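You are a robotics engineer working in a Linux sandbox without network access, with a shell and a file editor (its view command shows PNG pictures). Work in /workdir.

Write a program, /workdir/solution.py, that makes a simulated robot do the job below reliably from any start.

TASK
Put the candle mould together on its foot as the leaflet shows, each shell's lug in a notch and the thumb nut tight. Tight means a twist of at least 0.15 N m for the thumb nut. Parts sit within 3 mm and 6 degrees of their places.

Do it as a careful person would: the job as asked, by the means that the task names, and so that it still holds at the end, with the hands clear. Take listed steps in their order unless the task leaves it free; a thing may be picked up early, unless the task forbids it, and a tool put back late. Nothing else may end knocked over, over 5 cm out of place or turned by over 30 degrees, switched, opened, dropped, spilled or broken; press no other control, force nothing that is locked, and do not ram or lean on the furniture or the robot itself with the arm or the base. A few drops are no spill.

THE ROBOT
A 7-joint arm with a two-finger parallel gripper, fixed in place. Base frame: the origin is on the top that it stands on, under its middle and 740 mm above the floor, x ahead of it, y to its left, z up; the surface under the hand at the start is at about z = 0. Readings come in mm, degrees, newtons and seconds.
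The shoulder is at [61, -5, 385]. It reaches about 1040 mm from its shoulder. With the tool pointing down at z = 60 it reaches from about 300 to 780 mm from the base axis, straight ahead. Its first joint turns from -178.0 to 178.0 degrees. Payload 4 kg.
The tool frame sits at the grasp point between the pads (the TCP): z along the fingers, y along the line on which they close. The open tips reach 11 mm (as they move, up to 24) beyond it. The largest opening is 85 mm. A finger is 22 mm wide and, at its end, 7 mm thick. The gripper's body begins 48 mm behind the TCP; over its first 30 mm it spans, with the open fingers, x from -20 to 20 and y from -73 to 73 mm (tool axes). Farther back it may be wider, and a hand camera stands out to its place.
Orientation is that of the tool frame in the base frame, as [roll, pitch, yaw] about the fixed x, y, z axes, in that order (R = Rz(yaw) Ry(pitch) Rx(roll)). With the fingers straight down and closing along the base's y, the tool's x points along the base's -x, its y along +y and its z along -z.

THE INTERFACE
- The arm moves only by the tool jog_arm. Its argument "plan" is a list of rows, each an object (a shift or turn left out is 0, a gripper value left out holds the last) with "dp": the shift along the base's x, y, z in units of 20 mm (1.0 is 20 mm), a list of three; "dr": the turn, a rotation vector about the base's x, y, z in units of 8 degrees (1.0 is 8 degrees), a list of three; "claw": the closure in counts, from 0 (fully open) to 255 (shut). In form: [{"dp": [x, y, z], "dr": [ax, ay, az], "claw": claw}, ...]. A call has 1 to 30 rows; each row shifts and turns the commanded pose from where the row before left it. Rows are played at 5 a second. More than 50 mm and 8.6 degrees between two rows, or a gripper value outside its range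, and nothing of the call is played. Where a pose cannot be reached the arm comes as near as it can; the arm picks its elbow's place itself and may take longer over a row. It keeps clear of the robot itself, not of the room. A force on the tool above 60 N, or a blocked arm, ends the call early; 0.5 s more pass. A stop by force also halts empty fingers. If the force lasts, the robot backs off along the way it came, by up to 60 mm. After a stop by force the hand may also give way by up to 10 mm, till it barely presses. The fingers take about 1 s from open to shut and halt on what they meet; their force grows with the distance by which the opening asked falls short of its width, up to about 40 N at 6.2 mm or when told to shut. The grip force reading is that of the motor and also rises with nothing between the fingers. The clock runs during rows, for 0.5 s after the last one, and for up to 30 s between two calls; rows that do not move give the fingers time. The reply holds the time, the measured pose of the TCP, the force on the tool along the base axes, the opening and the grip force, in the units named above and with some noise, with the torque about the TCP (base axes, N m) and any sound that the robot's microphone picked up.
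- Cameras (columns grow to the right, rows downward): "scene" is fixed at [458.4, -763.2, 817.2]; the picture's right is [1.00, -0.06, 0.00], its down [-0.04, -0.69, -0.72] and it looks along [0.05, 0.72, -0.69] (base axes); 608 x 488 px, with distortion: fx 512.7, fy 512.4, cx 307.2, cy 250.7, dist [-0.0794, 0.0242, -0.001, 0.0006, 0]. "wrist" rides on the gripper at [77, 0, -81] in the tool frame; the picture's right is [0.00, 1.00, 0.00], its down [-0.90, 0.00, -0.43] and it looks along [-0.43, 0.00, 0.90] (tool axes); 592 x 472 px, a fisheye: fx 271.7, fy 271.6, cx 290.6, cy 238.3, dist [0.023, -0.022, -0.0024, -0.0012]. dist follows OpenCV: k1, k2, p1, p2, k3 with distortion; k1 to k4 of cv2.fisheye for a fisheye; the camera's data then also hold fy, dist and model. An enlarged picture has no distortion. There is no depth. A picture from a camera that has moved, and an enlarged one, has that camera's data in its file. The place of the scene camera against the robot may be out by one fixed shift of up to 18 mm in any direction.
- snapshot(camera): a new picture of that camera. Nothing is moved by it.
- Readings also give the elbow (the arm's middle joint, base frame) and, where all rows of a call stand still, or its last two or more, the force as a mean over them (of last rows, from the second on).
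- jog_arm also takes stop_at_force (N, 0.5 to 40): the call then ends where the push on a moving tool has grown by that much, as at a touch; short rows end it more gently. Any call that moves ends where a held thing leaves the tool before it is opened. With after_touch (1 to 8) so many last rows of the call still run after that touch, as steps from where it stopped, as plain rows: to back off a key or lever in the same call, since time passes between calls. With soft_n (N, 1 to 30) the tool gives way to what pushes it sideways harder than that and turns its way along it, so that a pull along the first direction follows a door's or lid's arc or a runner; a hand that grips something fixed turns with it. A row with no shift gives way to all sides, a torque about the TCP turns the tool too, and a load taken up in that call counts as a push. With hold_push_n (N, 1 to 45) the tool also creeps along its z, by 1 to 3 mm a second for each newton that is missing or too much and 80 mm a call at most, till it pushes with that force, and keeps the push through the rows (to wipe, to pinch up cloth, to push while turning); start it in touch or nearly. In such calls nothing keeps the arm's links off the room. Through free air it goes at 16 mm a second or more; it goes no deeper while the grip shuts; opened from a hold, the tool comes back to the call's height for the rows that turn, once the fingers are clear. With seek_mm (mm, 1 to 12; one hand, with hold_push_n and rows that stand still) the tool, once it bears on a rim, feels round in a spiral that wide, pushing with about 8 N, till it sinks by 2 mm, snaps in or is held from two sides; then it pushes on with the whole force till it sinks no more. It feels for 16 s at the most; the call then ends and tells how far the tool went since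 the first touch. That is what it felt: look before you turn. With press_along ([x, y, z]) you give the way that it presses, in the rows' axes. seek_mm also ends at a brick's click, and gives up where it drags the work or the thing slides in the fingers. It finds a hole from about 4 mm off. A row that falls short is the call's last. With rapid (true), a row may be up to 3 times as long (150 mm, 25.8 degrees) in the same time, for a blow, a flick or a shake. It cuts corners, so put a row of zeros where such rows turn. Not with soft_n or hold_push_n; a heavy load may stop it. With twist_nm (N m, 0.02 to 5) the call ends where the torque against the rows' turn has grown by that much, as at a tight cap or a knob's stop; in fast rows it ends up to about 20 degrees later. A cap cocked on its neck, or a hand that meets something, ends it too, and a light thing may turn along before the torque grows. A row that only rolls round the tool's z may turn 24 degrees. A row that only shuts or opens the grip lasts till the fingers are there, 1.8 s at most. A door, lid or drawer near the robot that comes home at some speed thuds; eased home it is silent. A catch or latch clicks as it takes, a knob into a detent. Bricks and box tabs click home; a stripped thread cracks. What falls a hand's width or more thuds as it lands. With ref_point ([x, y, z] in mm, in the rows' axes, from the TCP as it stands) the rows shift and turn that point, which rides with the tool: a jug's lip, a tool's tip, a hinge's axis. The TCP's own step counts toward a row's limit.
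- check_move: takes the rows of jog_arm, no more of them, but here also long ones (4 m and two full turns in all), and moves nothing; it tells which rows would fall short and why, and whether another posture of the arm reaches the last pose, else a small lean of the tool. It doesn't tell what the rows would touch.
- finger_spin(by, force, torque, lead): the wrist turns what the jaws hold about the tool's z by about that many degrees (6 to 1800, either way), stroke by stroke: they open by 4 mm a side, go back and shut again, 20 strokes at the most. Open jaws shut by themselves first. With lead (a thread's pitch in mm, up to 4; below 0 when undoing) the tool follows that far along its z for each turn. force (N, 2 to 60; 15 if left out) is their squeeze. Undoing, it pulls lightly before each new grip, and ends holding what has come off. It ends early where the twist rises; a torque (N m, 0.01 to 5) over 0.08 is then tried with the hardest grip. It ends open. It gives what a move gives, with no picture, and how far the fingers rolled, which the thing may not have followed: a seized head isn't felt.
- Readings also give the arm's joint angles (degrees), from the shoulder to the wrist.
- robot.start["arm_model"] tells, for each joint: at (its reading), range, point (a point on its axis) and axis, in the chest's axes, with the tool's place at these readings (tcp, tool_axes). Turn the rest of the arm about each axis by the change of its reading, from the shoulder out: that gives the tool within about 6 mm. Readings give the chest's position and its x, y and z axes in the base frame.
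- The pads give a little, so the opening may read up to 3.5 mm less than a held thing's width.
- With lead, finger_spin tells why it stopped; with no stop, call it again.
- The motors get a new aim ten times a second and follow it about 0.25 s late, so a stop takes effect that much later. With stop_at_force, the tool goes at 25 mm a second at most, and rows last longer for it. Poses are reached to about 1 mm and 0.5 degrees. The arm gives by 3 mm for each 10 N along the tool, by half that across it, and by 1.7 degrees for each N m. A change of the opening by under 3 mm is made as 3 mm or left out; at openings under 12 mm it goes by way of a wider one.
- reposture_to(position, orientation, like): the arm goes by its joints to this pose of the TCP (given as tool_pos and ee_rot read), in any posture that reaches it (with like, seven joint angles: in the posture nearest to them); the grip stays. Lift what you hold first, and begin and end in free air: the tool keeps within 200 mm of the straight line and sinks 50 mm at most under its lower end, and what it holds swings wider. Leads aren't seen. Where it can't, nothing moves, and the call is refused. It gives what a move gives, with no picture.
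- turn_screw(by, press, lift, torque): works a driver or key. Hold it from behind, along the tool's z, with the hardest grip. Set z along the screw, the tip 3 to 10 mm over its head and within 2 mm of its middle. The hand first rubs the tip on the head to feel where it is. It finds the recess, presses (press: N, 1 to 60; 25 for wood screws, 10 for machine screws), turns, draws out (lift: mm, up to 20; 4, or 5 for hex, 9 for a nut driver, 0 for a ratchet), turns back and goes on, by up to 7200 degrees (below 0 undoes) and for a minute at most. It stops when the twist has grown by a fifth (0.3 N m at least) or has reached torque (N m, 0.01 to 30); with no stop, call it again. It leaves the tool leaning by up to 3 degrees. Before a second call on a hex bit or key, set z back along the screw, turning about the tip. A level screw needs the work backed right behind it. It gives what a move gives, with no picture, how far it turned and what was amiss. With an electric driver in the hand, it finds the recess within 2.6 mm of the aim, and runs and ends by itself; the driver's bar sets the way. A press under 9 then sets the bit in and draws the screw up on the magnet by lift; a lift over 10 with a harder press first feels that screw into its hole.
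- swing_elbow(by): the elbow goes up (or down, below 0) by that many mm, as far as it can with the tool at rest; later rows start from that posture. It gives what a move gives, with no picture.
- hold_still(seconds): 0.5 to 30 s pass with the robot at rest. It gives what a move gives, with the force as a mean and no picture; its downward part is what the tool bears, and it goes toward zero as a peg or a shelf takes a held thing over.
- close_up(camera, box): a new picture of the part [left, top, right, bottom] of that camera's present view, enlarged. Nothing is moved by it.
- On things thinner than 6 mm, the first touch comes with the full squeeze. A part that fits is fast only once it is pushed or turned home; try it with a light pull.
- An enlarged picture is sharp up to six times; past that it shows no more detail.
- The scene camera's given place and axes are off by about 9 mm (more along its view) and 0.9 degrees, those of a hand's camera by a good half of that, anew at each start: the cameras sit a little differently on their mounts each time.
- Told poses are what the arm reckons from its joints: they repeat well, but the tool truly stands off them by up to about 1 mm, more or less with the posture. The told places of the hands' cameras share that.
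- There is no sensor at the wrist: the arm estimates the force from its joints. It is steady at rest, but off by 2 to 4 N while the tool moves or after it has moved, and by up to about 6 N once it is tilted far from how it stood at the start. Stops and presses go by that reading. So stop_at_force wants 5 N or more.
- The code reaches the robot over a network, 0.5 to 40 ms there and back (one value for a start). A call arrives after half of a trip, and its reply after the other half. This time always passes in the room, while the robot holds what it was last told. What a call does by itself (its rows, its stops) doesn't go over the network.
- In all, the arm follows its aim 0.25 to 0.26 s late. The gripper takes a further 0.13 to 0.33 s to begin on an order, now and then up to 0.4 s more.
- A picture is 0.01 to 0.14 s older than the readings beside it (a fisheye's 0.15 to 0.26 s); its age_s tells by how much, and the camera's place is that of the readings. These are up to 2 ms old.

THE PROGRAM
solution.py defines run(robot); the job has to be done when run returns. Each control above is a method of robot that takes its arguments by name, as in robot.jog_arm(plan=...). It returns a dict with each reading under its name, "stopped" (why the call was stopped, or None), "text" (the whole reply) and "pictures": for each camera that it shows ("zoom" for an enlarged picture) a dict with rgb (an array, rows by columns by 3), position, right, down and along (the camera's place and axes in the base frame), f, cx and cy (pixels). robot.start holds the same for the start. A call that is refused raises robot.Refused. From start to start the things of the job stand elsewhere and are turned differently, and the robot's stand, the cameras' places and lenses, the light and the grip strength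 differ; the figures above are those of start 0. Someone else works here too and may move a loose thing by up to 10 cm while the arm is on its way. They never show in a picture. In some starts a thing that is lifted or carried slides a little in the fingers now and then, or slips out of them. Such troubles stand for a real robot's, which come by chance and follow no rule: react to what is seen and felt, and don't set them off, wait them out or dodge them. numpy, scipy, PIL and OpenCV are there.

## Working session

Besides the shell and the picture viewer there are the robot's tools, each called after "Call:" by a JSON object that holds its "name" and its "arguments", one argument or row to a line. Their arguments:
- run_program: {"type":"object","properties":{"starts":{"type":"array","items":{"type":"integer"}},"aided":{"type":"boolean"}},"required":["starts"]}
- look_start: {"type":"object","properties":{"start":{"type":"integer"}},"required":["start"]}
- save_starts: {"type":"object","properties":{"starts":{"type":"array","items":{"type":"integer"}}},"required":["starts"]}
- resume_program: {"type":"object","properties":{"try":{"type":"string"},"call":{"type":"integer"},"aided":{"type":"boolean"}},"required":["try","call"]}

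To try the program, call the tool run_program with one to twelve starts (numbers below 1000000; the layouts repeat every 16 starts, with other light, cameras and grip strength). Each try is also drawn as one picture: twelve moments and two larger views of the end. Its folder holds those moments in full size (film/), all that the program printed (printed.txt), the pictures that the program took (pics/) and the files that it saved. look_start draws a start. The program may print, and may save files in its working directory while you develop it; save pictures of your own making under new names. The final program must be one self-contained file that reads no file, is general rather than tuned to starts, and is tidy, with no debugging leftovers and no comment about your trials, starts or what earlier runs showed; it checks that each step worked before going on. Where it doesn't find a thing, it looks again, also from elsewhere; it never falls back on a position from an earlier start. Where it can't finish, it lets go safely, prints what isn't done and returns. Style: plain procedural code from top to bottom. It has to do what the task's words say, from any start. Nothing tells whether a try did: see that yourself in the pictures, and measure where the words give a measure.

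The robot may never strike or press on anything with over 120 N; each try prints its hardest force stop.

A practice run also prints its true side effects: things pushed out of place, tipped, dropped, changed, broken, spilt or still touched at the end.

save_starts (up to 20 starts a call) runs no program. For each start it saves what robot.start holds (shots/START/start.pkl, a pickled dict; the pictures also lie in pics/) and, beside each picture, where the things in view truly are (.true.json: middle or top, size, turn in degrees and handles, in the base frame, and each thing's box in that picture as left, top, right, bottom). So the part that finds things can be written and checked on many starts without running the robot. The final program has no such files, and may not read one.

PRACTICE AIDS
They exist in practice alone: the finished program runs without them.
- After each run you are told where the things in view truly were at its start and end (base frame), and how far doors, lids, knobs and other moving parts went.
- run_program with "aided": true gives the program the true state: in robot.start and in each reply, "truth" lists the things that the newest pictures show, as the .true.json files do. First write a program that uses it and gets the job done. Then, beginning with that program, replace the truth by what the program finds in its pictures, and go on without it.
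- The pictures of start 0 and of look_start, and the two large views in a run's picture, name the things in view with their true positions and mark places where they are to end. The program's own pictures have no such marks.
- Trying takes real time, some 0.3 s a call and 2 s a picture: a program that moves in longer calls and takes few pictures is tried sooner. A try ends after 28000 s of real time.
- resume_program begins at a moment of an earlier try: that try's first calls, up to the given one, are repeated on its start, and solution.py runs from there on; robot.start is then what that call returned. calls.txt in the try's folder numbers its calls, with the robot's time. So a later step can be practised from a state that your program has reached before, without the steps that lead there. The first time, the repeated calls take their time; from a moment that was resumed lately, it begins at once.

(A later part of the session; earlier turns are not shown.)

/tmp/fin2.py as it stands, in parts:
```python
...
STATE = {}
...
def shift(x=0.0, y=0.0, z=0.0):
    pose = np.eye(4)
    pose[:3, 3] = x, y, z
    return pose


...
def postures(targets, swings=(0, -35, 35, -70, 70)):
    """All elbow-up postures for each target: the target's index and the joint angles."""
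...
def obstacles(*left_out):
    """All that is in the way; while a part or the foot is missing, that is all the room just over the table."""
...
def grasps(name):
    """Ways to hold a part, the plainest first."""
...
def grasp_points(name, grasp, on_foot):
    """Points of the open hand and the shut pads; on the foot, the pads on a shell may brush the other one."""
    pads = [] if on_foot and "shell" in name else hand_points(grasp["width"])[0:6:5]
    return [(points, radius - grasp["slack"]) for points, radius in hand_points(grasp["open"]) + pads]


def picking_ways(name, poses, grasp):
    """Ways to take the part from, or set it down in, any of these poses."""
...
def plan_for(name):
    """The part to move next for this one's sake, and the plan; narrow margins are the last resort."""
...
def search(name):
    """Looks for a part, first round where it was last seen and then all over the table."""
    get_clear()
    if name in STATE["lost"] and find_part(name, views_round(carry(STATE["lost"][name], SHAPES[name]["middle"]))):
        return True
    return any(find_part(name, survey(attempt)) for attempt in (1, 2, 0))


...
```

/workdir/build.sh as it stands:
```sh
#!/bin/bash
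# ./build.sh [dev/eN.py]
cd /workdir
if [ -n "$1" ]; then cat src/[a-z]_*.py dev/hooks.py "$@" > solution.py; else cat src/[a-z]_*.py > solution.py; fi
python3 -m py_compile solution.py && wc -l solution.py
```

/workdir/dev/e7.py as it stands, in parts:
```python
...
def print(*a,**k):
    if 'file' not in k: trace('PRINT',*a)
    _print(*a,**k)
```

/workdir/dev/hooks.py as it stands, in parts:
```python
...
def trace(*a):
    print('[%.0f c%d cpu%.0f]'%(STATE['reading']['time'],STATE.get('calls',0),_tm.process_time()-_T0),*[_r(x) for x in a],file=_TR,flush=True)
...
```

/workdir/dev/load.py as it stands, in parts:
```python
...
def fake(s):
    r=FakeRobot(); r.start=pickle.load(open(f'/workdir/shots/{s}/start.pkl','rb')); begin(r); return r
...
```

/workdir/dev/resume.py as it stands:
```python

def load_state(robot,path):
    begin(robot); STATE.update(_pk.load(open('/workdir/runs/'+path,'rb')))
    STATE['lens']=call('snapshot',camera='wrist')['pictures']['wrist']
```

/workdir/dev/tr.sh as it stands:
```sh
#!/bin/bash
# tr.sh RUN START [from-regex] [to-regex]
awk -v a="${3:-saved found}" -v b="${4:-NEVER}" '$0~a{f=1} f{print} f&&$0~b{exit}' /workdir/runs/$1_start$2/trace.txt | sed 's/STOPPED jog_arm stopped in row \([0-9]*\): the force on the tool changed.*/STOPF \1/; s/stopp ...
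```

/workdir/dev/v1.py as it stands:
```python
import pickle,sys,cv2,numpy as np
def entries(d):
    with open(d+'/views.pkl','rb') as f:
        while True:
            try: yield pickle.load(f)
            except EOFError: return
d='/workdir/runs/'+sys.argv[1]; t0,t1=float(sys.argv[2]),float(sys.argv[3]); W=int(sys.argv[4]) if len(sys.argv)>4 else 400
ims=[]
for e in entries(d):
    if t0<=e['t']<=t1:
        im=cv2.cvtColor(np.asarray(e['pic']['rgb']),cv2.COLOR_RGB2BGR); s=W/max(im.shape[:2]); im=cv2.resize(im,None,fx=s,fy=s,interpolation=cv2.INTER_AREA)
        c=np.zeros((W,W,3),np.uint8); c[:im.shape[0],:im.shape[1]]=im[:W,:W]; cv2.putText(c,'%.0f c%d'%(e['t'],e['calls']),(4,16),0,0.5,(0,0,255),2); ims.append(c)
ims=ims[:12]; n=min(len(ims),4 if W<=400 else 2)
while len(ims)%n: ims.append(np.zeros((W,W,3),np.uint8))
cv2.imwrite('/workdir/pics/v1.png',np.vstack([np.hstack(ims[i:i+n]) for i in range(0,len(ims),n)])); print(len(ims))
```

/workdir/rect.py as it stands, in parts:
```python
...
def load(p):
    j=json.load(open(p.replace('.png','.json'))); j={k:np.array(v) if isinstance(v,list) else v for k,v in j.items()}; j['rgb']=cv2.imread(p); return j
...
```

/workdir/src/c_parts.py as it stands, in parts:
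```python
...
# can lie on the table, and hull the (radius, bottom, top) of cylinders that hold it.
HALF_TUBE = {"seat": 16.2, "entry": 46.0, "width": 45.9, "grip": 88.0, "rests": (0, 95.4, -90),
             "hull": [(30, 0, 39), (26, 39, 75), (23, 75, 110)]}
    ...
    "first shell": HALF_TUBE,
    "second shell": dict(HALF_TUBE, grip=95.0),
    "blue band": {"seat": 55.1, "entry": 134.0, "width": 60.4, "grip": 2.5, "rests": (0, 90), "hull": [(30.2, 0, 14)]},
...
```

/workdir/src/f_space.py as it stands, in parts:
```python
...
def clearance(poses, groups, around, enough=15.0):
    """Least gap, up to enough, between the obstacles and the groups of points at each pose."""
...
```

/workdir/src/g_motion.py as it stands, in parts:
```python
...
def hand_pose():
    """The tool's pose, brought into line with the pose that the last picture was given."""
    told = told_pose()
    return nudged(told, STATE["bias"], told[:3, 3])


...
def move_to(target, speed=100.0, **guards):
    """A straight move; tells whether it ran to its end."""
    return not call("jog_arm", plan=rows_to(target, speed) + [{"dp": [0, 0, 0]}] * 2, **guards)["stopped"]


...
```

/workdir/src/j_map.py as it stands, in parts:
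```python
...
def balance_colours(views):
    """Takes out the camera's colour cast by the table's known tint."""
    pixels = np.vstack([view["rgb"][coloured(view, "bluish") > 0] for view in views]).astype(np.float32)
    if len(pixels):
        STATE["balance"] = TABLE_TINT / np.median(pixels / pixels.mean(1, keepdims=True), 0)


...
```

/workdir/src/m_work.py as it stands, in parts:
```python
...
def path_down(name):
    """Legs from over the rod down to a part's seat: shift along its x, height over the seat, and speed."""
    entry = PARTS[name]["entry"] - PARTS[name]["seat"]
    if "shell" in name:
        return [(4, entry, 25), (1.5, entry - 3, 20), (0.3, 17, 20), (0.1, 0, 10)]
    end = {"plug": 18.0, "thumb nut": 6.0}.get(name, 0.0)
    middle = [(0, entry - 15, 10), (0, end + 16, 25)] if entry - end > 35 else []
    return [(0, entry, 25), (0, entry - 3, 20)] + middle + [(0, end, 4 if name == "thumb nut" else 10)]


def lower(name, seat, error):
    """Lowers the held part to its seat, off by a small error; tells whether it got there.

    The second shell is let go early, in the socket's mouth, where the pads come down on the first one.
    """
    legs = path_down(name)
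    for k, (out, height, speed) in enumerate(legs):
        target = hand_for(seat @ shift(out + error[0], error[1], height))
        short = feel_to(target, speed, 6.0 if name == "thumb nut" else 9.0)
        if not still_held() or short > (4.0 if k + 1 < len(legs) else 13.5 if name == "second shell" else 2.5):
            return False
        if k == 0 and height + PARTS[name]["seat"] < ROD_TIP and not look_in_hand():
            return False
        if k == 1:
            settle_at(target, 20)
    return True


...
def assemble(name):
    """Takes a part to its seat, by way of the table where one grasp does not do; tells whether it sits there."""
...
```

```bash
cd /workdir && W=200 dev/tr.sh 028 172 plan; python3 dev/v1.py 028_start172 0 9999 400
```

```text
[387 c224] plan second shell None 7.65 0 45.9 False [-6.49 34.97 -35.0 122.57 -143.2 -33.23 -38.64] [-44.18 18.25 -35.0 113.73 13.32 51.73 50.34]
[392 c229] part second shell [0.84] 0.85 [0.21 0.24 -0.09] [379.19 110.23 -0.02] 16.89
[393 c231] part second shell [0.84] 0.85 [-0.0 -0.05 0.26] [379.18 110.18 0.23] 16.88
[397 c233]   feel [0.23 -0.13 -0.36] [1.2 0.7 1.5]
[398 c234] gripped 45.1 33.4 [1.0 0.6 2.0]
[401 c237] in hand second shell 0.82 [0.1 0.01 0.11] [0.04 -0.04 -0.37] w 45.1 33.8
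[401 c238] STOPPED reposture_to it found no way there; nothing moved
[404 c240] STOPPED reposture_to it found no way there; nothing moved
[416 c247] foot [0.62] [-0.66 0.68 -0.21] 48.09 tip [387.12 -42.01 162.68]
[418 c249] in hand second shell 0.82 [6.49 -0.12 1.03] [0.06 -1.47 0.44] w 42.5 39.2
[421 c250] STOPF 10
[423 c252] STOPF 2
[423 c252]   feel [4.06 4.4 80.95] [0.8 0.9 0.1] SF
[425 c253] LOST 35.3 0.0 [386.98 -42.07 127.28]
[433 c258] CHECK second shell 0.14 [0.33 -0.85 -1.57] lean 0.48 yaw 4.85
[435 c261] CHECK second shell 0.14 [1.17 3.98 0.92] lean 4.67 yaw -2.09
[435 c261] CHECK wide second shell 0.49 [2.22 11.18 132.9] lean 16.22
[435 c261] SLIDE FOOT [37.5 -64.95 0.0] [32.34 77.28 35.0 65.32 -2.01 99.71 -143.04]
[453 c267] foot [0.58] [-0.31 -1.19 0.53] 48.22 tip [386.36 -42.77 163.21]
[458 c269]   feel [-0.04 -0.06 0.28] [-0.2 -2.4 1.3]
[460 c270] socket 62.4
[465 c271]   feel [-0.74 4.39 0.38] [-2.3 6.5 4.1]
[470 c275] foot [0.55] [-0.17 0.32 -0.09] 48.66 tip [422.95 -102.91 163.11]
[470 c275] plan second shell None 3.22 0 45.9 False [6.43 20.13 0.0 103.11 12.59 68.56 -149.29] [-7.52 15.24 0.0 113.86 0.28 50.81 -124.0]
[481 c282] part second shell [0.05 0.08] 0.08 [-4.45 -7.36 0.16] [389.49 -58.51 149.93] -139.13
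[493 c288] second shell spots [[[232.0 4.0] 2.3499999046325684] [[372.0 -148.0] 1.0099999904632568] [[284.0 -284.0] 0.8999999761581421] [[268.0 -196.0] 0.8999999761581421]]
[500 c294] inspect second shell [232.0 4.0] 0 1 0.12 [227.89 -9.4 1.87] 45.25 loose 0.14 1.49
[500 c294] inspect second shell [232.0 4.0] 0 7 0.15 [232.19 -5.52 1.27] 31.43 loose 0.19 1.59
[500 c294] inspect second shell [232.0 4.0] 95.4 7 0.38 [242.52 -17.81 29.51] -57.73 loose 0.72 95.29
[521 c300] second shell spots [[[228.0 8.0] 2.1600000858306885] [[336.0 -392.0] 1.0299999713897705] [[372.0 -112.0] 0.7900000214576721] [[460.0 68.0] 0.7699999809265137]]
[525 c304] inspect second shell [228.0 8.0] 0 1 0.12 [222.79 -1.02 0.13] 47.59 loose 0.14 1.19
[525 c304] inspect second shell [228.0 8.0] 0 7 0.22 [232.9 -6.15 -0.99] 31.85 loose 0.23 0.76
[525 c304] inspect second shell [228.0 8.0] 95.4 7 0.42 [243.52 -20.53 33.0] -58.65 loose 0.44 95.22
[525 c304] inspect second shell [228.0 8.0] -90 7 0.16 [229.5 -31.56 -0.97] 0.93 loose 0.2 88.38
[552 c310] second shell spots [[[228.0 8.0] 2.140000104904175] [[332.0 -396.0] 1.059999942779541] [[376.0 -140.0] 0.8100000023841858] [[-236.0 -328.0] 0.7599999904632568]]
[557 c314] inspect second shell [228.0 8.0] 0 1 0.12 [232.71 -5.01 0.43] 90.73 loose 0.14 6.4
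[557 c314] inspect second shell [228.0 8.0] 0 7 0.23 [232.96 -6.28 -0.67] 32.05 loose 0.25 3.02
[557 c314] inspect second shell [228.0 8.0] 95.4 7 0.4 [243.42 -20.58 32.62] -58.59 loose 0.43 95.06
[557 c314] inspect second shell [228.0 8.0] -90 7 0.14 [186.31 68.4 3.04] 98.3 loose 0.13 99.88
[586 c320] second shell spots [[[228.0 8.0] 2.1700000762939453] [[332.0 -396.0] 1.0399999618530273] [[376.0 -136.0] 0.8100000023841858] [[456.0 68.0] 0.7599999904632568]]
[590 c324] inspect second shell [228.0 8.0] 0 1 0.12 [232.77 -5.47 0.06] 89.98 loose 0.14 6.3
[590 c324] inspect second shell [228.0 8.0] 0 7 0.22 [233.17 -6.65 0.32] 32.08 loose 0.25 2.08
[590 c324] inspect second shell [228.0 8.0] 95.4 7 0.39 [243.44 -20.57 33.03] -58.59 loose 0.43 95.3
[590 c324] inspect second shell [228.0 8.0] -90 7 0.16 [185.28 70.17 3.99] -109.0 loose 0.12 97.46
[618 c330] second shell spots [[[228.0 8.0] 2.200000047683716] [[336.0 -392.0] 1.0399999618530273] [[376.0 -136.0] 0.800000011920929] [[460.0 68.0] 0.7699999809265137]]
[622 c334] inspect second shell [228.0 8.0] 0 1 0.12 [232.93 -5.16 0.2] 88.01 loose 0.13 5.78
[622 c334] inspect second shell [228.0 8.0] 0 7 0.22 [232.83 -5.88 -1.51] 31.92 loose 0.25 3.05
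[622 c334] inspect second shell [228.0 8.0] 95.4 7 0.39 [243.72 -20.71 33.01] -58.52 loose 0.42 95.21
[622 c334] inspect second shell [228.0 8.0] -90 7 0.15 [185.6 69.91 3.56] -113.13 loose 0.11 98.17
[652 c340] second shell spots [[[232.0 8.0] 2.1700000762939453] [[336.0 -392.0] 1.0399999618530273] [[376.0 -136.0] 0.800000011920929] [[-236.0 -328.0] 0.75]]
[656 c344] inspect second shell [232.0 8.0] 0 1 0.12 [223.14 -1.08 0.87] 47.54 loose 0.14 1.23
[656 c344] inspect second shell [232.0 8.0] 0 7 0.24 [233.16 -6.18 0.98] 32.15 loose 0.25 2.27
[656 c344] inspect second shell [232.0 8.0] 95.4 7 0.4 [243.82 -20.56 33.6] -58.7 loose 0.42 95.24
[656 c344] inspect second shell [232.0 8.0] -90 7 0.13 [185.67 69.73 1.42] 139.85 loose 0.12 95.13
[684 c350] second shell spots [[[228.0 8.0] 2.1700000762939453] [[332.0 -392.0] 1.0399999618530273] [[376.0 -140.0] 0.800000011920929] [[-236.0 -328.0] 0.7599999904632568]]
[689 c354] inspect second shell [228.0 8.0] 0 1 0.12 [232.62 -4.7 0.46] 91.28 loose 0.16 6.73
[689 c354] inspect second shell [228.0 8.0] 0 7 0.22 [233.29 -6.54 -0.69] 32.01 loose 0.25 2.24
[689 c354] inspect second shell [228.0 8.0] 95.4 7 0.42 [243.46 -20.23 32.78] -58.54 loose 0.45 95.2
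[689 c354] inspect second shell [228.0 8.0] -90 7 0.14 [185.67 70.39 1.75] 109.19 loose 0.12 98.3
[716 c360] second shell spots [[[228.0 8.0] 2.1600000858306885] [[332.0 -396.0] 1.0399999618530273] [[376.0 -136.0] 0.8100000023841858] [[460.0 68.0] 0.7699999809265137]]
[721 c364] inspect second shell [228.0 8.0] 0 1 0.13 [222.69 -1.06 0.35] 47.55 loose 0.14 1.67
[721 c364] inspect second shell [228.0 8.0] 0 7 0.22 [233.16 -6.73 -1.0] 32.18 loose 0.25 2.6
[721 c364] inspect second shell [228.0 8.0] 95.4 7 0.42 [243.42 -20.59 32.69] -58.71 loose 0.46 95.15
[721 c364] inspect second shell [228.0 8.0] -90 7 0.14 [185.58 70.04 1.72] 98.42 loose 0.12 96.65
[748 c370] second shell spots [[[232.0 8.0] 2.1700000762939453] [[332.0 -396.0] 1.0499999523162842] [[376.0 -140.0] 0.800000011920929] [[460.0 68.0] 0.7599999904632568]]
[752 c374] inspect second shell [232.0 8.0] 0 1 0.14 [223.24 -1.89 0.36] 50.11 loose 0.14 1.43
[752 c374] inspect second shell [232.0 8.0] 0 7 0.24 [233.12 -6.08 0.84] 32.04 loose 0.25 3.27
[752 c374] inspect second shell [232.0 8.0] 95.4 7 0.4 [243.31 -20.39 33.01] -58.68 loose 0.43 95.18
[752 c374] inspect second shell [232.0 8.0] -90 7 0.13 [185.35 70.28 2.19] 164.59 loose 0.1 97.62
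[780 c380] second shell spots [[[228.0 8.0] 2.180000066757202] [[336.0 -392.0] 1.0399999618530273] [[376.0 -136.0] 0.800000011920929] [[464.0 68.0] 0.7599999904632568]]
[784 c384] inspect second shell [228.0 8.0] 0 1 0.12 [222.84 -0.65 0.29] 47.12 loose 0.14 1.34
[784 c384] inspect second shell [228.0 8.0] 0 7 0.21 [232.74 -5.87 -0.49] 32.11 loose 0.25 2.16
[784 c384] inspect second shell [228.0 8.0] 95.4 7 0.42 [243.62 -20.48 33.34] -58.58 loose 0.45 95.32
[784 c384] inspect second shell [228.0 8.0] -90 7 0.16 [229.44 -31.48 -1.23] 9.69 loose 0.19 88.75
[784 c384] False
12
```

View /workdir/pics/v1.png

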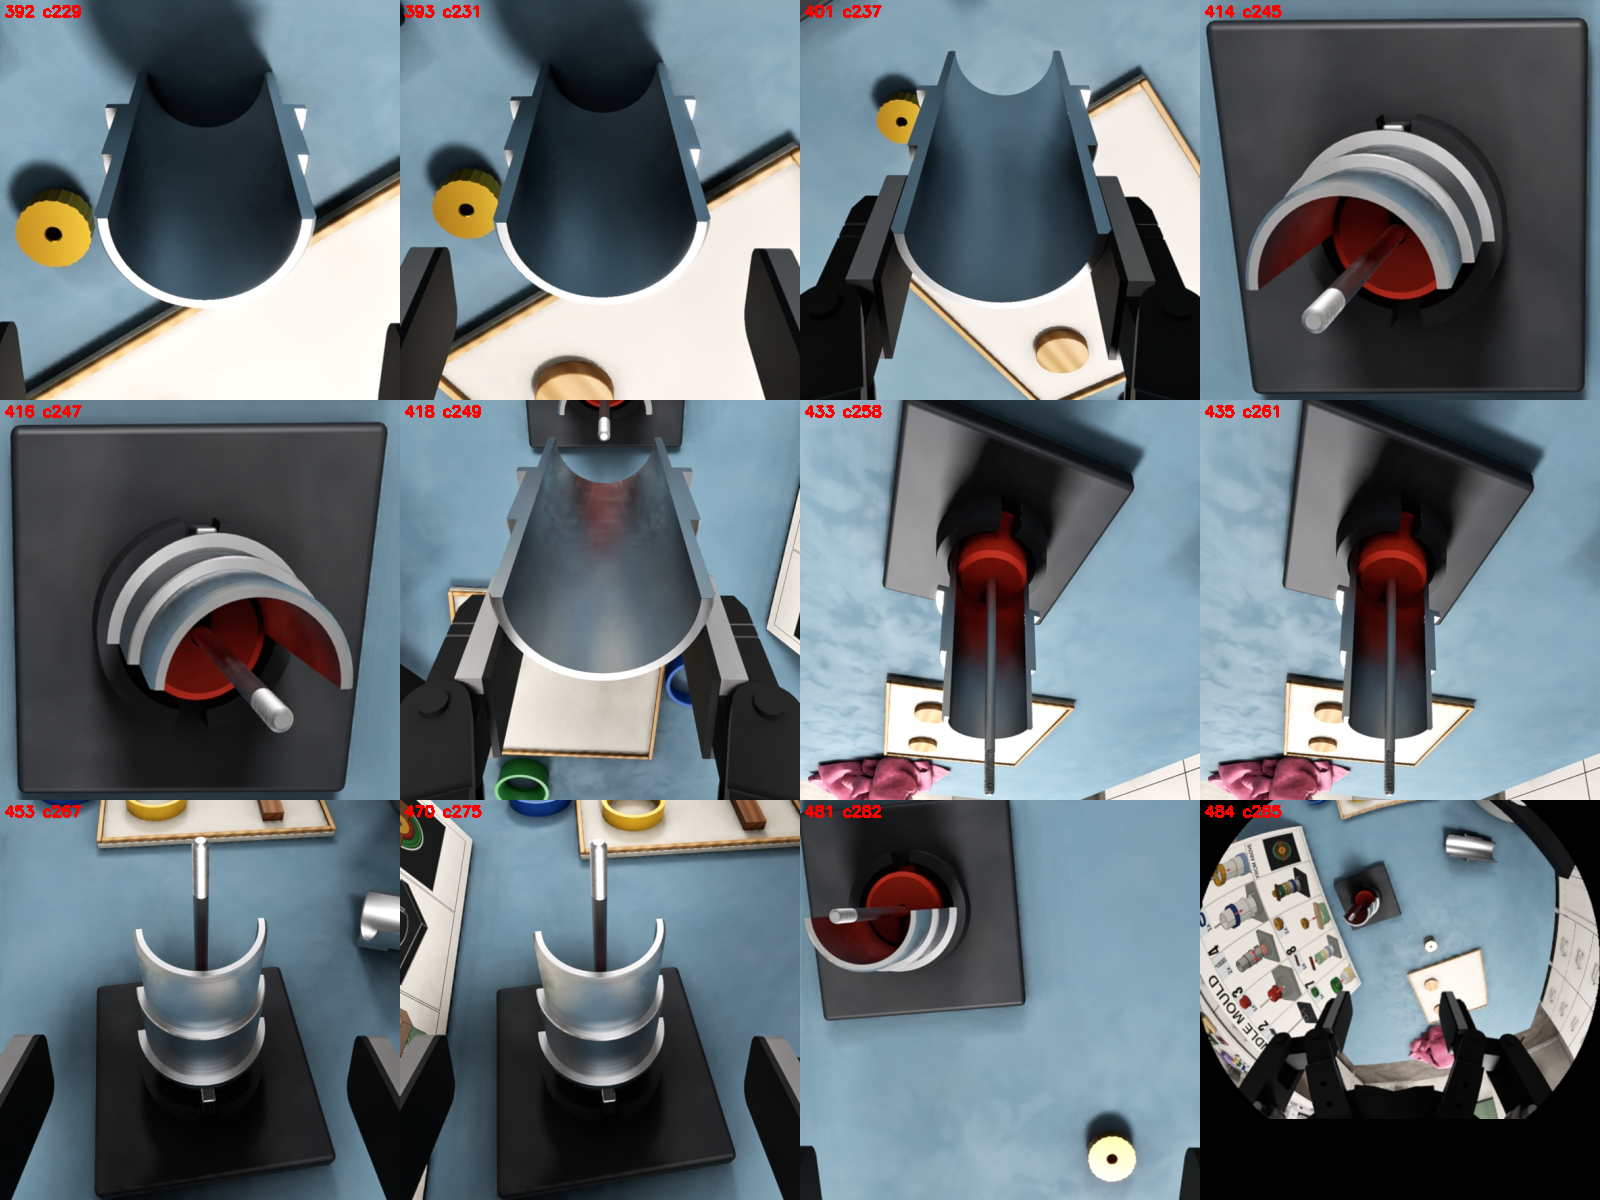

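```bash
cd /workdir && cat dev/load.py dev/q4.py dev/q5.py; nproc
```

```text
OFFLINE=True
import glob as _g, json, time
for _f in sorted(_g.glob('/workdir/src/[a-z]_*.py'))+['/workdir/dev/hooks.py','/workdir/dev/vis.py']: exec(compile(open(_f).read(),_f,'exec'))
NOM=MOUNT
def trace(*a): print(*[_r(x) for x in a],flush=True)
def logview(e):
    v=toview(e); v['blockers']=finger_blockers(v['hand'],e['pic'].get('width',e.get('w',85)))
    if e.get('held'): v['blockers']=v['blockers']+[(SHAPES[e['held'][0]],v['hand']@e['held'][1])]
    return v
class FakeRobot: pass
def fake(s):
    r=FakeRobot(); r.start=pickle.load(open(f'/workdir/shots/{s}/start.pkl','rb')); begin(r); return r
def all_truth(s):
    out={}
    for k in range(s%16,64,16):
        for cam in('scene','wrist'):
            f=f'/workdir/shots/{k}/pics/000_{cam}.true.json'
            if os.path.exists(f):
                for t in json.load(open(f))['things']: out.setdefault((t['name'],round(t['centre'][0]/20),round(t['centre'][1]/20)),t)
    return list(out.values())
def load_survey(run,s,calibrated=True):
    r=fake(s if os.path.exists(f'/workdir/shots/{s}') else s%16); d=f'/workdir/runs/{run}_start{s}'
    if calibrated and os.path.exists(d+'/state_cal.pkl'): STATE['mount']=pickle.load(open(d+'/state_cal.pkl','rb'))['mount']
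    L=load_log(d); return L,[logview(e) for e in L if e['tag']=='survey']
def truth_places(s):
    keep=STATE['places'],STATE['clutter']; STATE['places'],STATE['clutter']={},[]
    truth_world(all_truth(s)); out=STATE['places']; STATE['places'],STATE['clutter']=keep; return out
exec(open('/workdir/dev/load.py').read())
import glob,copy
seed=int(sys.argv[1]); rng=np.random.default_rng(seed); T0=time.time(); res={}
names=list(PARTS)
while time.time()-T0<float(sys.argv[2]):
    s=int(rng.integers(16)); fake(s); d=sorted(glob.glob('/workdir/runs/*_start%d/state_found.pkl'%s))
    if not d: continue
    STATE.update(pickle.load(open(d[-1],'rb'))); P=STATE['places']
    STATE['reading']=dict(STATE['reading'])
    k=int(rng.integers(8)); n=names[k]
    for m in names[:k]: P[m]=seat_poses(m)[0]; STATE['fitted'].append(m)
    for _ in range(50):
        u=rng.random(); a,b=P[n][:3,3],P['foot'][:3,3]; spot=((1-u)*np.hypot(*a[:2])+u*np.hypot(*b[:2]))*rot_z((1-u)*heading(a)+u*heading(b))[:3,0]+np.r_[rng.normal(0,50,2),0]
        rest=rng.choice(PARTS[n]['rests'],p={'plug':(.3,.4,.3),'collar':(.45,.1,.45),'thumb nut':(.35,.15,.5),'wick bar':(.85,.15)}.get(n,(.1,.45,.45) if 'shell' in n else (.95,.05)))
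        poses=rest_poses(n,spot,rest,15); pose=poses[rng.integers(len(poses))]
        pts=carry(pose,SHAPES[n]['edges'][::3,:3])
        if min(gap_to(b,pts).min()+b['margin'] for b in obstacles(n))>-0.2 and STATE['top'][tuple(np.round(cell_of(spot)).astype(int)[::-1])]: break
    else: continue
    P[n]=pose; first=pose; steps=[]
    near=sorted((round(float(gap_to(b,pts).min()+b['margin'])),b['name']) for b in obstacles(n) if b['name']!='table')[:2]
    for j in range(6):
        m,p=plan_for(n)
        if not p: steps.append('NONE'); break
        steps.append((m[:3],p['rest'])); P[m]=p['drop']['part']
        if p['rest'] is None: break
    ok=p is not None and p['rest'] is None
    res.setdefault((n[-5:],float(rest)),[]).append(ok)
    if not ok:
        print('FAIL',s,n,rest,np.round(spot[:2]),'r',round(np.hypot(*spot[:2])),near,steps,flush=True)
        pickle.dump((s,d[-1],k,first),open('/tmp/case_%d_%d.pkl'%(seed,sum(map(len,res.values()))),'wb'))
print({k:(sum(v),len(v)) for k,v in sorted(res.items())})
exec(open('/workdir/dev/load.py').read())
import glob
names=list(PARTS)
def load_case(f):
    s,d,k,pose=pickle.load(open(f,'rb')); fake(s); STATE.update(pickle.load(open(d,'rb'))); P=STATE['places']; n=names[k]
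    for m in names[:k]: P[m]=seat_poses(m)[0]; STATE['fitted'].append(m)
    P[n]=pose; return s,n,P
if __name__=='__main__' and 'LIB' not in globals():
  for f in sys.argv[1:]:
    s,n,P=load_case(f); pose=P[n]; steps=[]; t=time.time()
    pts=carry(pose,SHAPES[n]['edges'][::3,:3])
    near=sorted((round(float(gap_to(b,pts).min()+b['margin'])),b['name'][:7]) for b in obstacles(n) if b['name']!='table')[:2]
    for j in range(6):
        m,p=plan_for(n)
        if not p: steps.append('NONE'); break
        steps.append((m[:3],p['rest'],p['grasp']['tilt'],round(p['grasp']['width']))); P[m]=p['drop']['part']
        if p['rest'] is None: break
    print('ok  ' if p and p['rest'] is None else 'FAIL',f[10:-4],s,n,round(lean(pose)),np.round(pose[:2,3]),near,steps,'%.0fs'%(time.time()-t),flush=True)
2
```

```bash
cd /workdir && python3 - <<'EOF'
import re,glob
out=[]
for d in sorted(glob.glob('runs/02[1-5]_start*')):
    L=open(d+'/trace.txt').read().split('\n')
    tilt=None
    for i,l in enumerate(L):
        m=re.search(r'plan second shell None [\d.]+ (-?\d+)',l)
        if m: tilt=m[1]
        if 'CHECK second shell' in l and 'CHECK second' not in L[i-1]:
            f=[x for x in L[max(i-4,0):i] if 'feel' in x]
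            if f: 
                z=re.search(r'feel \[(.*?)\] \[(.*?)\]',f[-1]); out.append('%s t%s z%s F%s'%(d[5:8]+'s'+d.split('start')[1],tilt,z[1].split(',')[2],z[2].split(',')[2]))
print(' | '.join(out))
EOF
```

```text
021s0 t15 z 8.26 F 0.0 | 021s11 t-35 z 10.68 F -3.9 | 021s12 t0 z 9.41 F 2.5 | 021s15 t0 z 10.99 F 0.7 | 021s2 t15 z 8.05 F 0.0 | 021s6 t15 z 8.86 F 0.9 | 021s7 t-35 z 8.67 F 1.5 | 021s8 t45 z 7.04 F -0.4 | 022s104 t0 z 10.77 F 3.1 | 022s109 t0 z 13.02 F 0.8 | 022s110 t0 z 11.21 F 0.9 | 024s115 t15 z 9.78 F 1.4 | 024s121 t-35 z 9.57 F 1.7 | 024s125 t15 z 8.52 F 1.9 | 024s126 t-15 z 5.35 F 0.7 | 025s160 t15 z 6.21 F 2.2 | 025s162 t15 z 9.1 F 1.7 | 025s163 t15 z 9.61 F 3.0 | 025s164 t0 z 10.26 F -0.1 | 025s166 t45 z 1.13 F -0.3 | 025s168 t0 z 12.58 F 1.2 | 025s171 t-15 z 9.04 F 1.0 | 025s172 t0 z 11.27 F 2.1 | 025s173 t-15 z 9.29 F 0.7 | 025s175 t0 z 12.62 F 1.4
```

```bash
cd /workdir && cat > dev/ed.py <<'EOF'
def sub(f, a, b):
    s = open('/workdir/src/'+f).read()
    assert s.count(a) == 1, (f, a, s.count(a))
    open('/workdir/src/'+f, 'w').write(s.replace(a, b))
EOF
python3 - <<'EOF'
exec(open('dev/ed.py').read())
sub('j_map.py','''for view in views]).astype(np.float32)
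    if len(pixels):''','''for view in views]) + 1.0
    if len(pixels):''')
sub('c_parts.py','dict(HALF_TUBE, grip=95.0)','HALF_TUBE')
sub('m_work.py','(1.5, entry - 3, 20), (0.3, 17, 20), (0.1, 0, 10)]','(1.5, entry - 3, 20), (0.3, 23, 15), (0.1, 0, 10)]')
sub('m_work.py','13.5 if name == "second shell"','22.5 if name == "second shell"')
sub('m_work.py','is let go early, in the socket\'s mouth, where','is let go early, at the socket\'s mouth, where')
EOF
cat > dev/e15.py <<'EOF'

def run(robot):
    load_state(robot,'025_start172/state_first_shell.pkl')
    STATE['bias']=np.zeros(6)
    move_to(shift(z=60)@hand_pose(),60)
    trace(assemble('second shell'))
EOF
./build.sh dev/resume.py dev/e15.py
```

```text
2330 solution.py
```

Call:
{"name": "resume_program", "arguments": {
  "try": "025_start172",
  "call": 231
}}

```text
start 172: the program ran to its end; ended at 452 s after 46 calls; force stops 0; side effects: none; picture: runs/029_start172/film.png
truly, at the start (base frame, mm): mould foot middle [388.0, -42.0, 81.0], turned 48.0 degrees; seal plug middle [621.0, 69.0, 14.0], turned -71.0 degrees; mould shell middle [394.0, 115.0, 55.0], turned 17.0 degrees; mould shell middle [558.0, -14.0, 55.0], turned 79.0 degrees; wide blue band middle [255.0, -322.0, 7.0], turned -100.0 degrees; narrow yellow band middle [223.0, -237.0, 12.0], turned -135.0 degrees; pouring collar middle [19.0, -315.0, 11.0], turned 45.0 degrees; wick bar middle [152.0, -166.0, 10.0], turned -135.0 degrees; thumb nut middle [449.0, 75.0, 8.0], turned -32.0 degrees; candle mould leaflet middle [556.0, -235.0, 133.0], turned -135.0 degrees; mould parts tray middle [152.0, -237.0, 5.0], turned -135.0 degrees
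truly, at the end (base frame, mm): mould foot middle [388.0, -42.0, 81.0], turned 48.0 degrees; mould shell middle [378.0, -53.0, 72.0], turned -131.0 degrees; mould shell middle [398.0, -31.0, 72.0], turned 48.0 degrees; wide blue band middle [255.0, -322.0, 7.0], turned -100.0 degrees; narrow yellow band middle [223.0, -237.0, 12.0], turned -135.0 degrees; pouring collar middle [19.0, -315.0, 11.0], turned 45.0 degrees; wick bar middle [152.0, -166.0, 10.0], turned -135.0 degrees; thumb nut middle [449.0, 75.0, 8.0], turned -32.0 degrees; candle mould leaflet middle [556.0, -235.0, 133.0], turned -135.0 degrees; mould parts tray middle [152.0, -237.0, 5.0], turned -135.0 degrees; shell tray middle [532.0, 215.0, 7.0], turned -128.0 degrees
```

```bash
cd /workdir && W=200 dev/tr.sh 029 172 plan | head -60
```

```text
[387 c224] plan second shell None 6.4 0 45.9 False [-6.75 33.32 -35.0 124.64 -143.99 -32.34 -38.39] [-44.23 18.04 -35.0 113.53 13.1 52.09 50.56]
[394 c229] part second shell [0.85] 0.85 [-0.17 0.3 0.29] [378.8 110.3 0.36] 16.88
[395 c231] part second shell [0.85] 0.87 [0.15 0.01 0.01] [378.96 110.31 0.36] 16.88
[399 c233]   feel [0.07 0.44 -0.55] [1.0 1.2 1.6]
[401 c234] gripped 46.1 35.5 [0.8 1.2 2.1]
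[403 c237] in hand second shell 0.8 [-0.18 0.43 0.46] [0.05 -0.04 0.2] w 46.1 35.6
[405 c239] STOPPED reposture_to it found no way there; nothing moved
[408 c241] STOPPED reposture_to it found no way there; nothing moved
[420 c248] foot [0.59] [-0.46 0.67 -0.51] 48.1 tip [387.0 -42.41 162.38]
[422 c250] in hand second shell 0.85 [0.09 -0.03 -0.12] [0.03 0.05 0.05] w 46.1 35.8
[428 c251]   feel [0.4 0.47 -0.88] [0.4 0.0 0.0]
[428 c252] in hand second shell 0.84 [-0.08 -0.0 0.25] [-0.01 0.24 -0.03] w 46.1 36.1
[429 c253]   feel [-0.41 0.0 0.3] [0.7 -0.6 -0.1]
[435 c258]   feel [-0.01 -0.29 0.2] [0.1 1.2 0.4]
[437 c259] STOPF 5
[440 c261] STOPF 4
[440 c261]   feel [0.44 -0.48 19.1] [-0.1 0.3 2.6] SF
[451 c268] CHECK second shell 0.63 [0.65 -0.29 1.2] lean 0.48 yaw 1.63
[451 c268] True
```

```bash
cd /workdir && python3 - <<'EOF'
import re,glob
for d in sorted(glob.glob('runs/0[12]*_start*')):
    try: L=open(d+'/trace.txt').read().split('\n')
    except: continue
    cur=None;plan=None
    for l in L+['[0 ] plan x None 0 0 0']:
        m=re.match(r'\[(\d+) .*?\] plan (.*?) (None|-?[\d.]+) ([\d.]+) (-?\d+) ([\d.]+)',l)
        if m:
            if cur: print(cur)
            cur=None; plan=m
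        m=re.match(r'\[(\d+) .*?\] gripped ([\d.]+) ([\d.]+)',l)
        if m and plan and 'shell' in plan[2] and plan[3]!='None': t=int(m[1]); cur='%s rest %s tilt %s w%s/%s F%s'%(d[5:],plan[3],plan[5],m[2],plan[6],m[3])
        m=re.match(r'\[(\d+) .*?\] in hand .*? ([\d.]+) (\[.*?\]) (\[.*?\]) w ([\d.]+)',l)
        if m and cur: cur+=' | +%ds %s %s w%s'%(int(m[1])-t,m[3],m[4],m[5])
        if 'LOST' in l and cur: cur+=' LOST'
EOF
```

```text
013_start11 rest 95.4 tilt -125 w46.1/45.9 F28.5 | +13s [0.1, -0.21, 0.4] [0.62, -0.06, 0.08] w46.1
013_start11 rest 0 tilt 58 w46.1/45.9 F28.6 | +17s [-0.09, 0.18, 0.57] [0.75, -0.21, 0.1] w46.1
013_start15 rest 0 tilt 15 w45.8/45.9 F39.2 | +6s [0.38, -0.25, -0.7] [-0.68, -0.55, 0.54] w45.8
013_start2 rest 0 tilt -25 w46.0/45.9 F35.9
013_start6 rest 0 tilt 90 w44.3/45.9 F40.5 LOST
021_start11 rest 95.4 tilt -125 w46.1/45.9 F26.1 | +12s [0.06, 0.01, 0.32] [-0.18, 0.26, -0.29] w46.1
021_start15 rest 0 tilt -15 w45.8/45.9 F35.5 | +6s [-0.2, 0.19, 0.59] [0.23, 0.05, 0.15] w45.8
021_start8 rest 0 tilt 25 w29.0/39.2 F0.1
021_start8 rest 0 tilt 25 w29.0/39.2 F0.2
022_start104 rest 0 tilt 25 w44.8/44.7 F36.0 | +7s [0.19, -0.1, 0.43] [-0.36, -0.34, 0.05] w44.8
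024_start121 rest 0 tilt 70 w44.5/45.9 F38.0 | +12s [0.18, -0.03, 0.04] [0.17, 0.2, -0.5] w44.5
024_start125 rest 0 tilt 70 w44.1/45.9 F35.2 | +21s [-0.01, -0.39, 0.6] [0.32, 0.12, 0.86] w44.1
024_start126 rest 0 tilt 90 w46.0/45.9 F24.9 | +12s [-0.11, 0.09, -0.16] [0.05, -0.09, -0.27] w46.0
025_start166 rest 0 tilt 90 w44.0/45.9 F41.1 LOST
025_start166 rest 0 tilt 70 w44.0/45.9 F41.1 | +16s [7.19, 0.47, 20.23] [0.15, 20.81, -0.22] w43.2 LOST
025_start168 rest 0 tilt 25 w44.9/44.7 F26.1 | +7s [0.32, 0.01, -0.47] [0.22, -0.16, -0.02] w44.9
025_start171 rest 95.4 tilt -125 w46.1/45.9 F26.3 | +10s [0.15, -0.14, 0.08] [0.2, -0.16, -0.29] w46.1
025_start171 rest 0 tilt 70 w46.1/45.9 F27.4 | +16s [-1.35, -0.14, 0.86] [0.14, -0.08, -0.07] w46.1
025_start171 rest 0 tilt 70 w43.5/45.9 F29.0 | +15s [19.85, -0.48, 32.43] [-1.13, 40.29, 1.46] w42.3
025_start175 rest 0 tilt 15 w46.0/45.9 F23.7 | +7s [-0.09, 0.3, 0.16] [-0.29, -0.52, 0.08] w46.0
```

```bash
cd /workdir && cat > dev/q6.py <<'EOF'
exec(open('/workdir/dev/load.py').read())
fake(7); STATE.update(pickle.load(open('/workdir/runs/025_start167/state_failed.pkl','rb')))
P=STATE['places']; n='second shell'; P[n]=P.get(n,STATE['lost'].get(n)); print(P[n].round(2), STATE['absent'])
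pickle.dump((7,'/workdir/runs/025_start167/state_found.pkl',2,P[n]),open('/tmp/case_167.pkl','wb'))
t=time.time(); print(plan_for(n),time.time()-t)
STATE['cramped']=True
for g in grasps(n):
    h=P[n]@g['tool']
    if h[2,2]>0.05: continue
    gp=grasp_points(n,g,False)
    hit=[(b['name'],round(float(clearance(h[None],gp,[b])[0]),1)) for b in obstacles(n) if clearance(h[None],gp,[b])[0]<0]
    print(g['tilt'],g['width'],hit,len(postures(h[None])[0]),len(picking_ways(n,P[n][None],g)))
EOF
python3 dev/q6.py; ls /tmp/case_* | wc -l
```

```text
[[  0.11  -0.07  -0.99 121.82]
 [  0.17  -0.98   0.09 259.87]
 [ -0.98  -0.18  -0.09  32.15]
 [  0.     0.     0.     1.  ]] set()
('second shell', None) 30.54316806793213
15 45.9 [('table', -39.2)] 5 0
30 45.9 [('stand', -16.7), ('table', -5.0)] 7 0
45 45.9 [('stand', -9.5), ('stand', -1.4), ('table', -5.8)] 7 0
-125 45.9 [('stand', -16.7)] 8 0
58 45.9 [('stand', -15.7), ('stand', -14.9)] 8 0
-15 45.9 [('table', -25.0)] 5 0
64 45.9 [('stand', -17.7), ('stand', -18.5)] 8 0
70 45.9 [('stand', -18.7), ('stand', -18.9)] 8 0
-25 45.9 [('stand', -10.3), ('stand', -6.6), ('table', -6.8)] 7 0
-110 45.9 [('stand', -18.6)] 0 0
70 45.9 [('stand', -17.6), ('stand', -17.0)] 10 0
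-35 45.9 [('stand', -3.3), ('stand', -2.8)] 7 0
90 45.9 [('stand', -0.8), ('stand', -12.9)] 0 0
90 45.9 [('stand', -17.9), ('stand', -10.8)] 0 0
125 45.9 [('stand', -16.7)] 8 0
-70 45.9 [('stand', -17.6), ('stand', -17.0)] 10 0
110 45.9 [('stand', -18.6), ('stand', -2.5)] 0 0
25 44.7 [('stand', -5.2), ('table', -19.8)] 5 0
25 44.7 [('stand', -6.5), ('stand', -8.5), ('table', -7.9)] 7 0
-135 45.9 [('foot', -9.5), ('first shell', -5.9), ('first shell', -16.1), ('stand', -1.5)] 10 0
-135 51.8 [('stand', -0.2)] 10 0
-135 45.9 [('stand', -1.2)] 6 0
-90 45.9 [('stand', -17.9), ('stand', -10.8)] 0 0
45 44.7 [('stand', -5.9), ('stand', -10.1), ('table', -8.3)] 8 0
45 44.7 [('stand', -4.5), ('stand', -6.3), ('table', -8.1)] 6 0
-120 45.9 [('stand', -1.2)] 9 0
-120 51.8 [('stand', -0.5)] 6 0
-120 45.9 [('stand', -2.8)] 0 0
60 45.9 [('stand', -0.2), ('stand', -30.6)] 10 0
60 51.8 [('stand', -6.6), ('stand', -6.5)] 8 0
60 45.9 [('stand', -18.9), ('stand', -17.5)] 8 0
60 44.7 [('stand', -6.1), ('stand', -10.1)] 10 0
60 44.7 [('stand', -9.7), ('stand', -4.3), ('table', -7.3)] 8 0
-25 44.7 [('stand', -5.2), ('table', -9.4)] 5 0
-25 44.7 [('stand', -6.5), ('stand', -15.6), ('table', -7.9)] 7 0
-105 45.9 [('stand', -1.2)] 0 0
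-105 51.8 [('stand', -8.7)] 0 0
-105 45.9 [('stand', -2.5)] 0 0
75 45.9 [('stand', -1.0), ('stand', -33.8)] 0 0
75 51.8 [('stand', -0.3), ('stand', -35.4)] 6 0
75 45.9 [('stand', -1.9), ('stand', -17.2)] 10 0
90 45.9 [('stand', -1.5), ('stand', -16.1)] 0 0
90 51.8 [('stand', -0.5), ('stand', -38.4)] 0 0
90 45.9 [('stand', -2.7), ('stand', -5.2)] 0 0
135 45.9 [('stand', -1.5)] 10 0
135 51.8 [('stand', -0.2)] 10 0
135 45.9 [('stand', -1.2)] 6 0
120 45.9 [('stand', -1.2)] 9 0
120 51.8 [('stand', -0.5)] 6 0
120 45.9 [('stand', -2.8), ('stand', -1.3)] 0 0
-60 45.9 [('stand', -0.2), ('stand', -36.9)] 10 0
-60 51.8 [('stand', -6.6), ('stand', -6.5)] 8 0
-60 45.9 [('stand', -18.9), ('stand', -17.5)] 8 0
105 45.9 [('stand', -1.2)] 0 0
105 51.8 [('stand', -8.7), ('stand', -9.8)] 0 0
105 45.9 [('stand', -2.5), ('stand', -2.1)] 0 0
-75 45.9 [('stand', -1.0), ('stand', -42.7)] 0 0
-75 51.8 [('stand', -0.3), ('stand', -51.2)] 6 0
-75 45.9 [('stand', -1.9), ('stand', -17.2)] 10 0
-90 45.9 [('stand', -1.5)] 0 0
-90 51.8 [('stand', -0.5), ('stand', -13.3)] 0 0
-90 45.9 [('stand', -2.7), ('stand', -5.2)] 0 0
57
```

```bash
cd /workdir && grep -h "STOPPED" runs/02[1-5]_start*/trace.txt | sed 's/^\[.*\] //; s/[0-9.]\+/N/g' | cut -c1-110 | sort | uniq -c | sort -rn; grep -l "blocked" runs/0*/trace.txt; python3 - <<'EOF'
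import pickle,numpy as np
with open('/workdir/runs/025_start167/views.pkl','rb') as f:
    while True:
        try: e=pickle.load(f)
        except EOFError: break
        if 725<e['t']<752: print(e['t'],e['calls'],e['pos'],e['rot'],e['q'])
EOF
sed -n '350,360p' runs/025_start167/calls.txt
```

```text
    116 STOPPED jog_arm stopped in row N: the force on the tool changed by as much as was asked; the commanded pose no
     49 STOPPED reposture_to it found no way there; nothing moved
     21 STOPPED reposture_to the held thing left the tool; the commanded pose is now the measured one
     18 STOPPED jog_arm stopped in row N: the held thing left the tool; the commanded pose is now the measured one
      9 STOPPED finger_spin the twist at the wrist rose to the torque asked for
      1 STOPPED reposture_to the arm was blocked (arm near the robot's body); the commanded pose is now the measured o
runs/013_start8/trace.txt
runs/025_start167/trace.txt
727.0 346 [573.8, 115.8, 390.0] [179.9, 0.2, 108.8] [11.6, 30.8, -2.0, 67.8, 1.2, 81.2, 95.4]
730.5 349 [388.0, 437.7, 389.6] [180.0, -0.1, 146.1] [52.2, 33.9, -1.5, 62.6, 0.8, 83.5, 92.5]
733.9 352 [47.0, 582.4, 389.6] [179.9, 0.2, -177.2] [77.5, 43.4, -34.8, 51.4, 23.3, 90.6, 78.7]
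739.6 355 [55.8, 281.4, 280.0] [179.7, -10.7, -179.3] [75.7, 8.1, -3.8, 125.7, -13.3, 48.8, 110.2]
748.5 359 [91.1, 306.3, 247.5] [-179.7, 22.6, 60.8] [77.1, 28.0, -0.4, 107.2, -7.0, 66.6, -12.7]
350 732.9 s reposture_to
351 733.9 s hold_still
352 733.9 s snapshot
353 738.6 s reposture_to
354 739.6 s hold_still
355 739.6 s close_up
356 743.9 s reposture_to
357 747.5 s reposture_to
358 748.5 s hold_still
359 748.5 s close_up
360 780.2 s reposture_to
```

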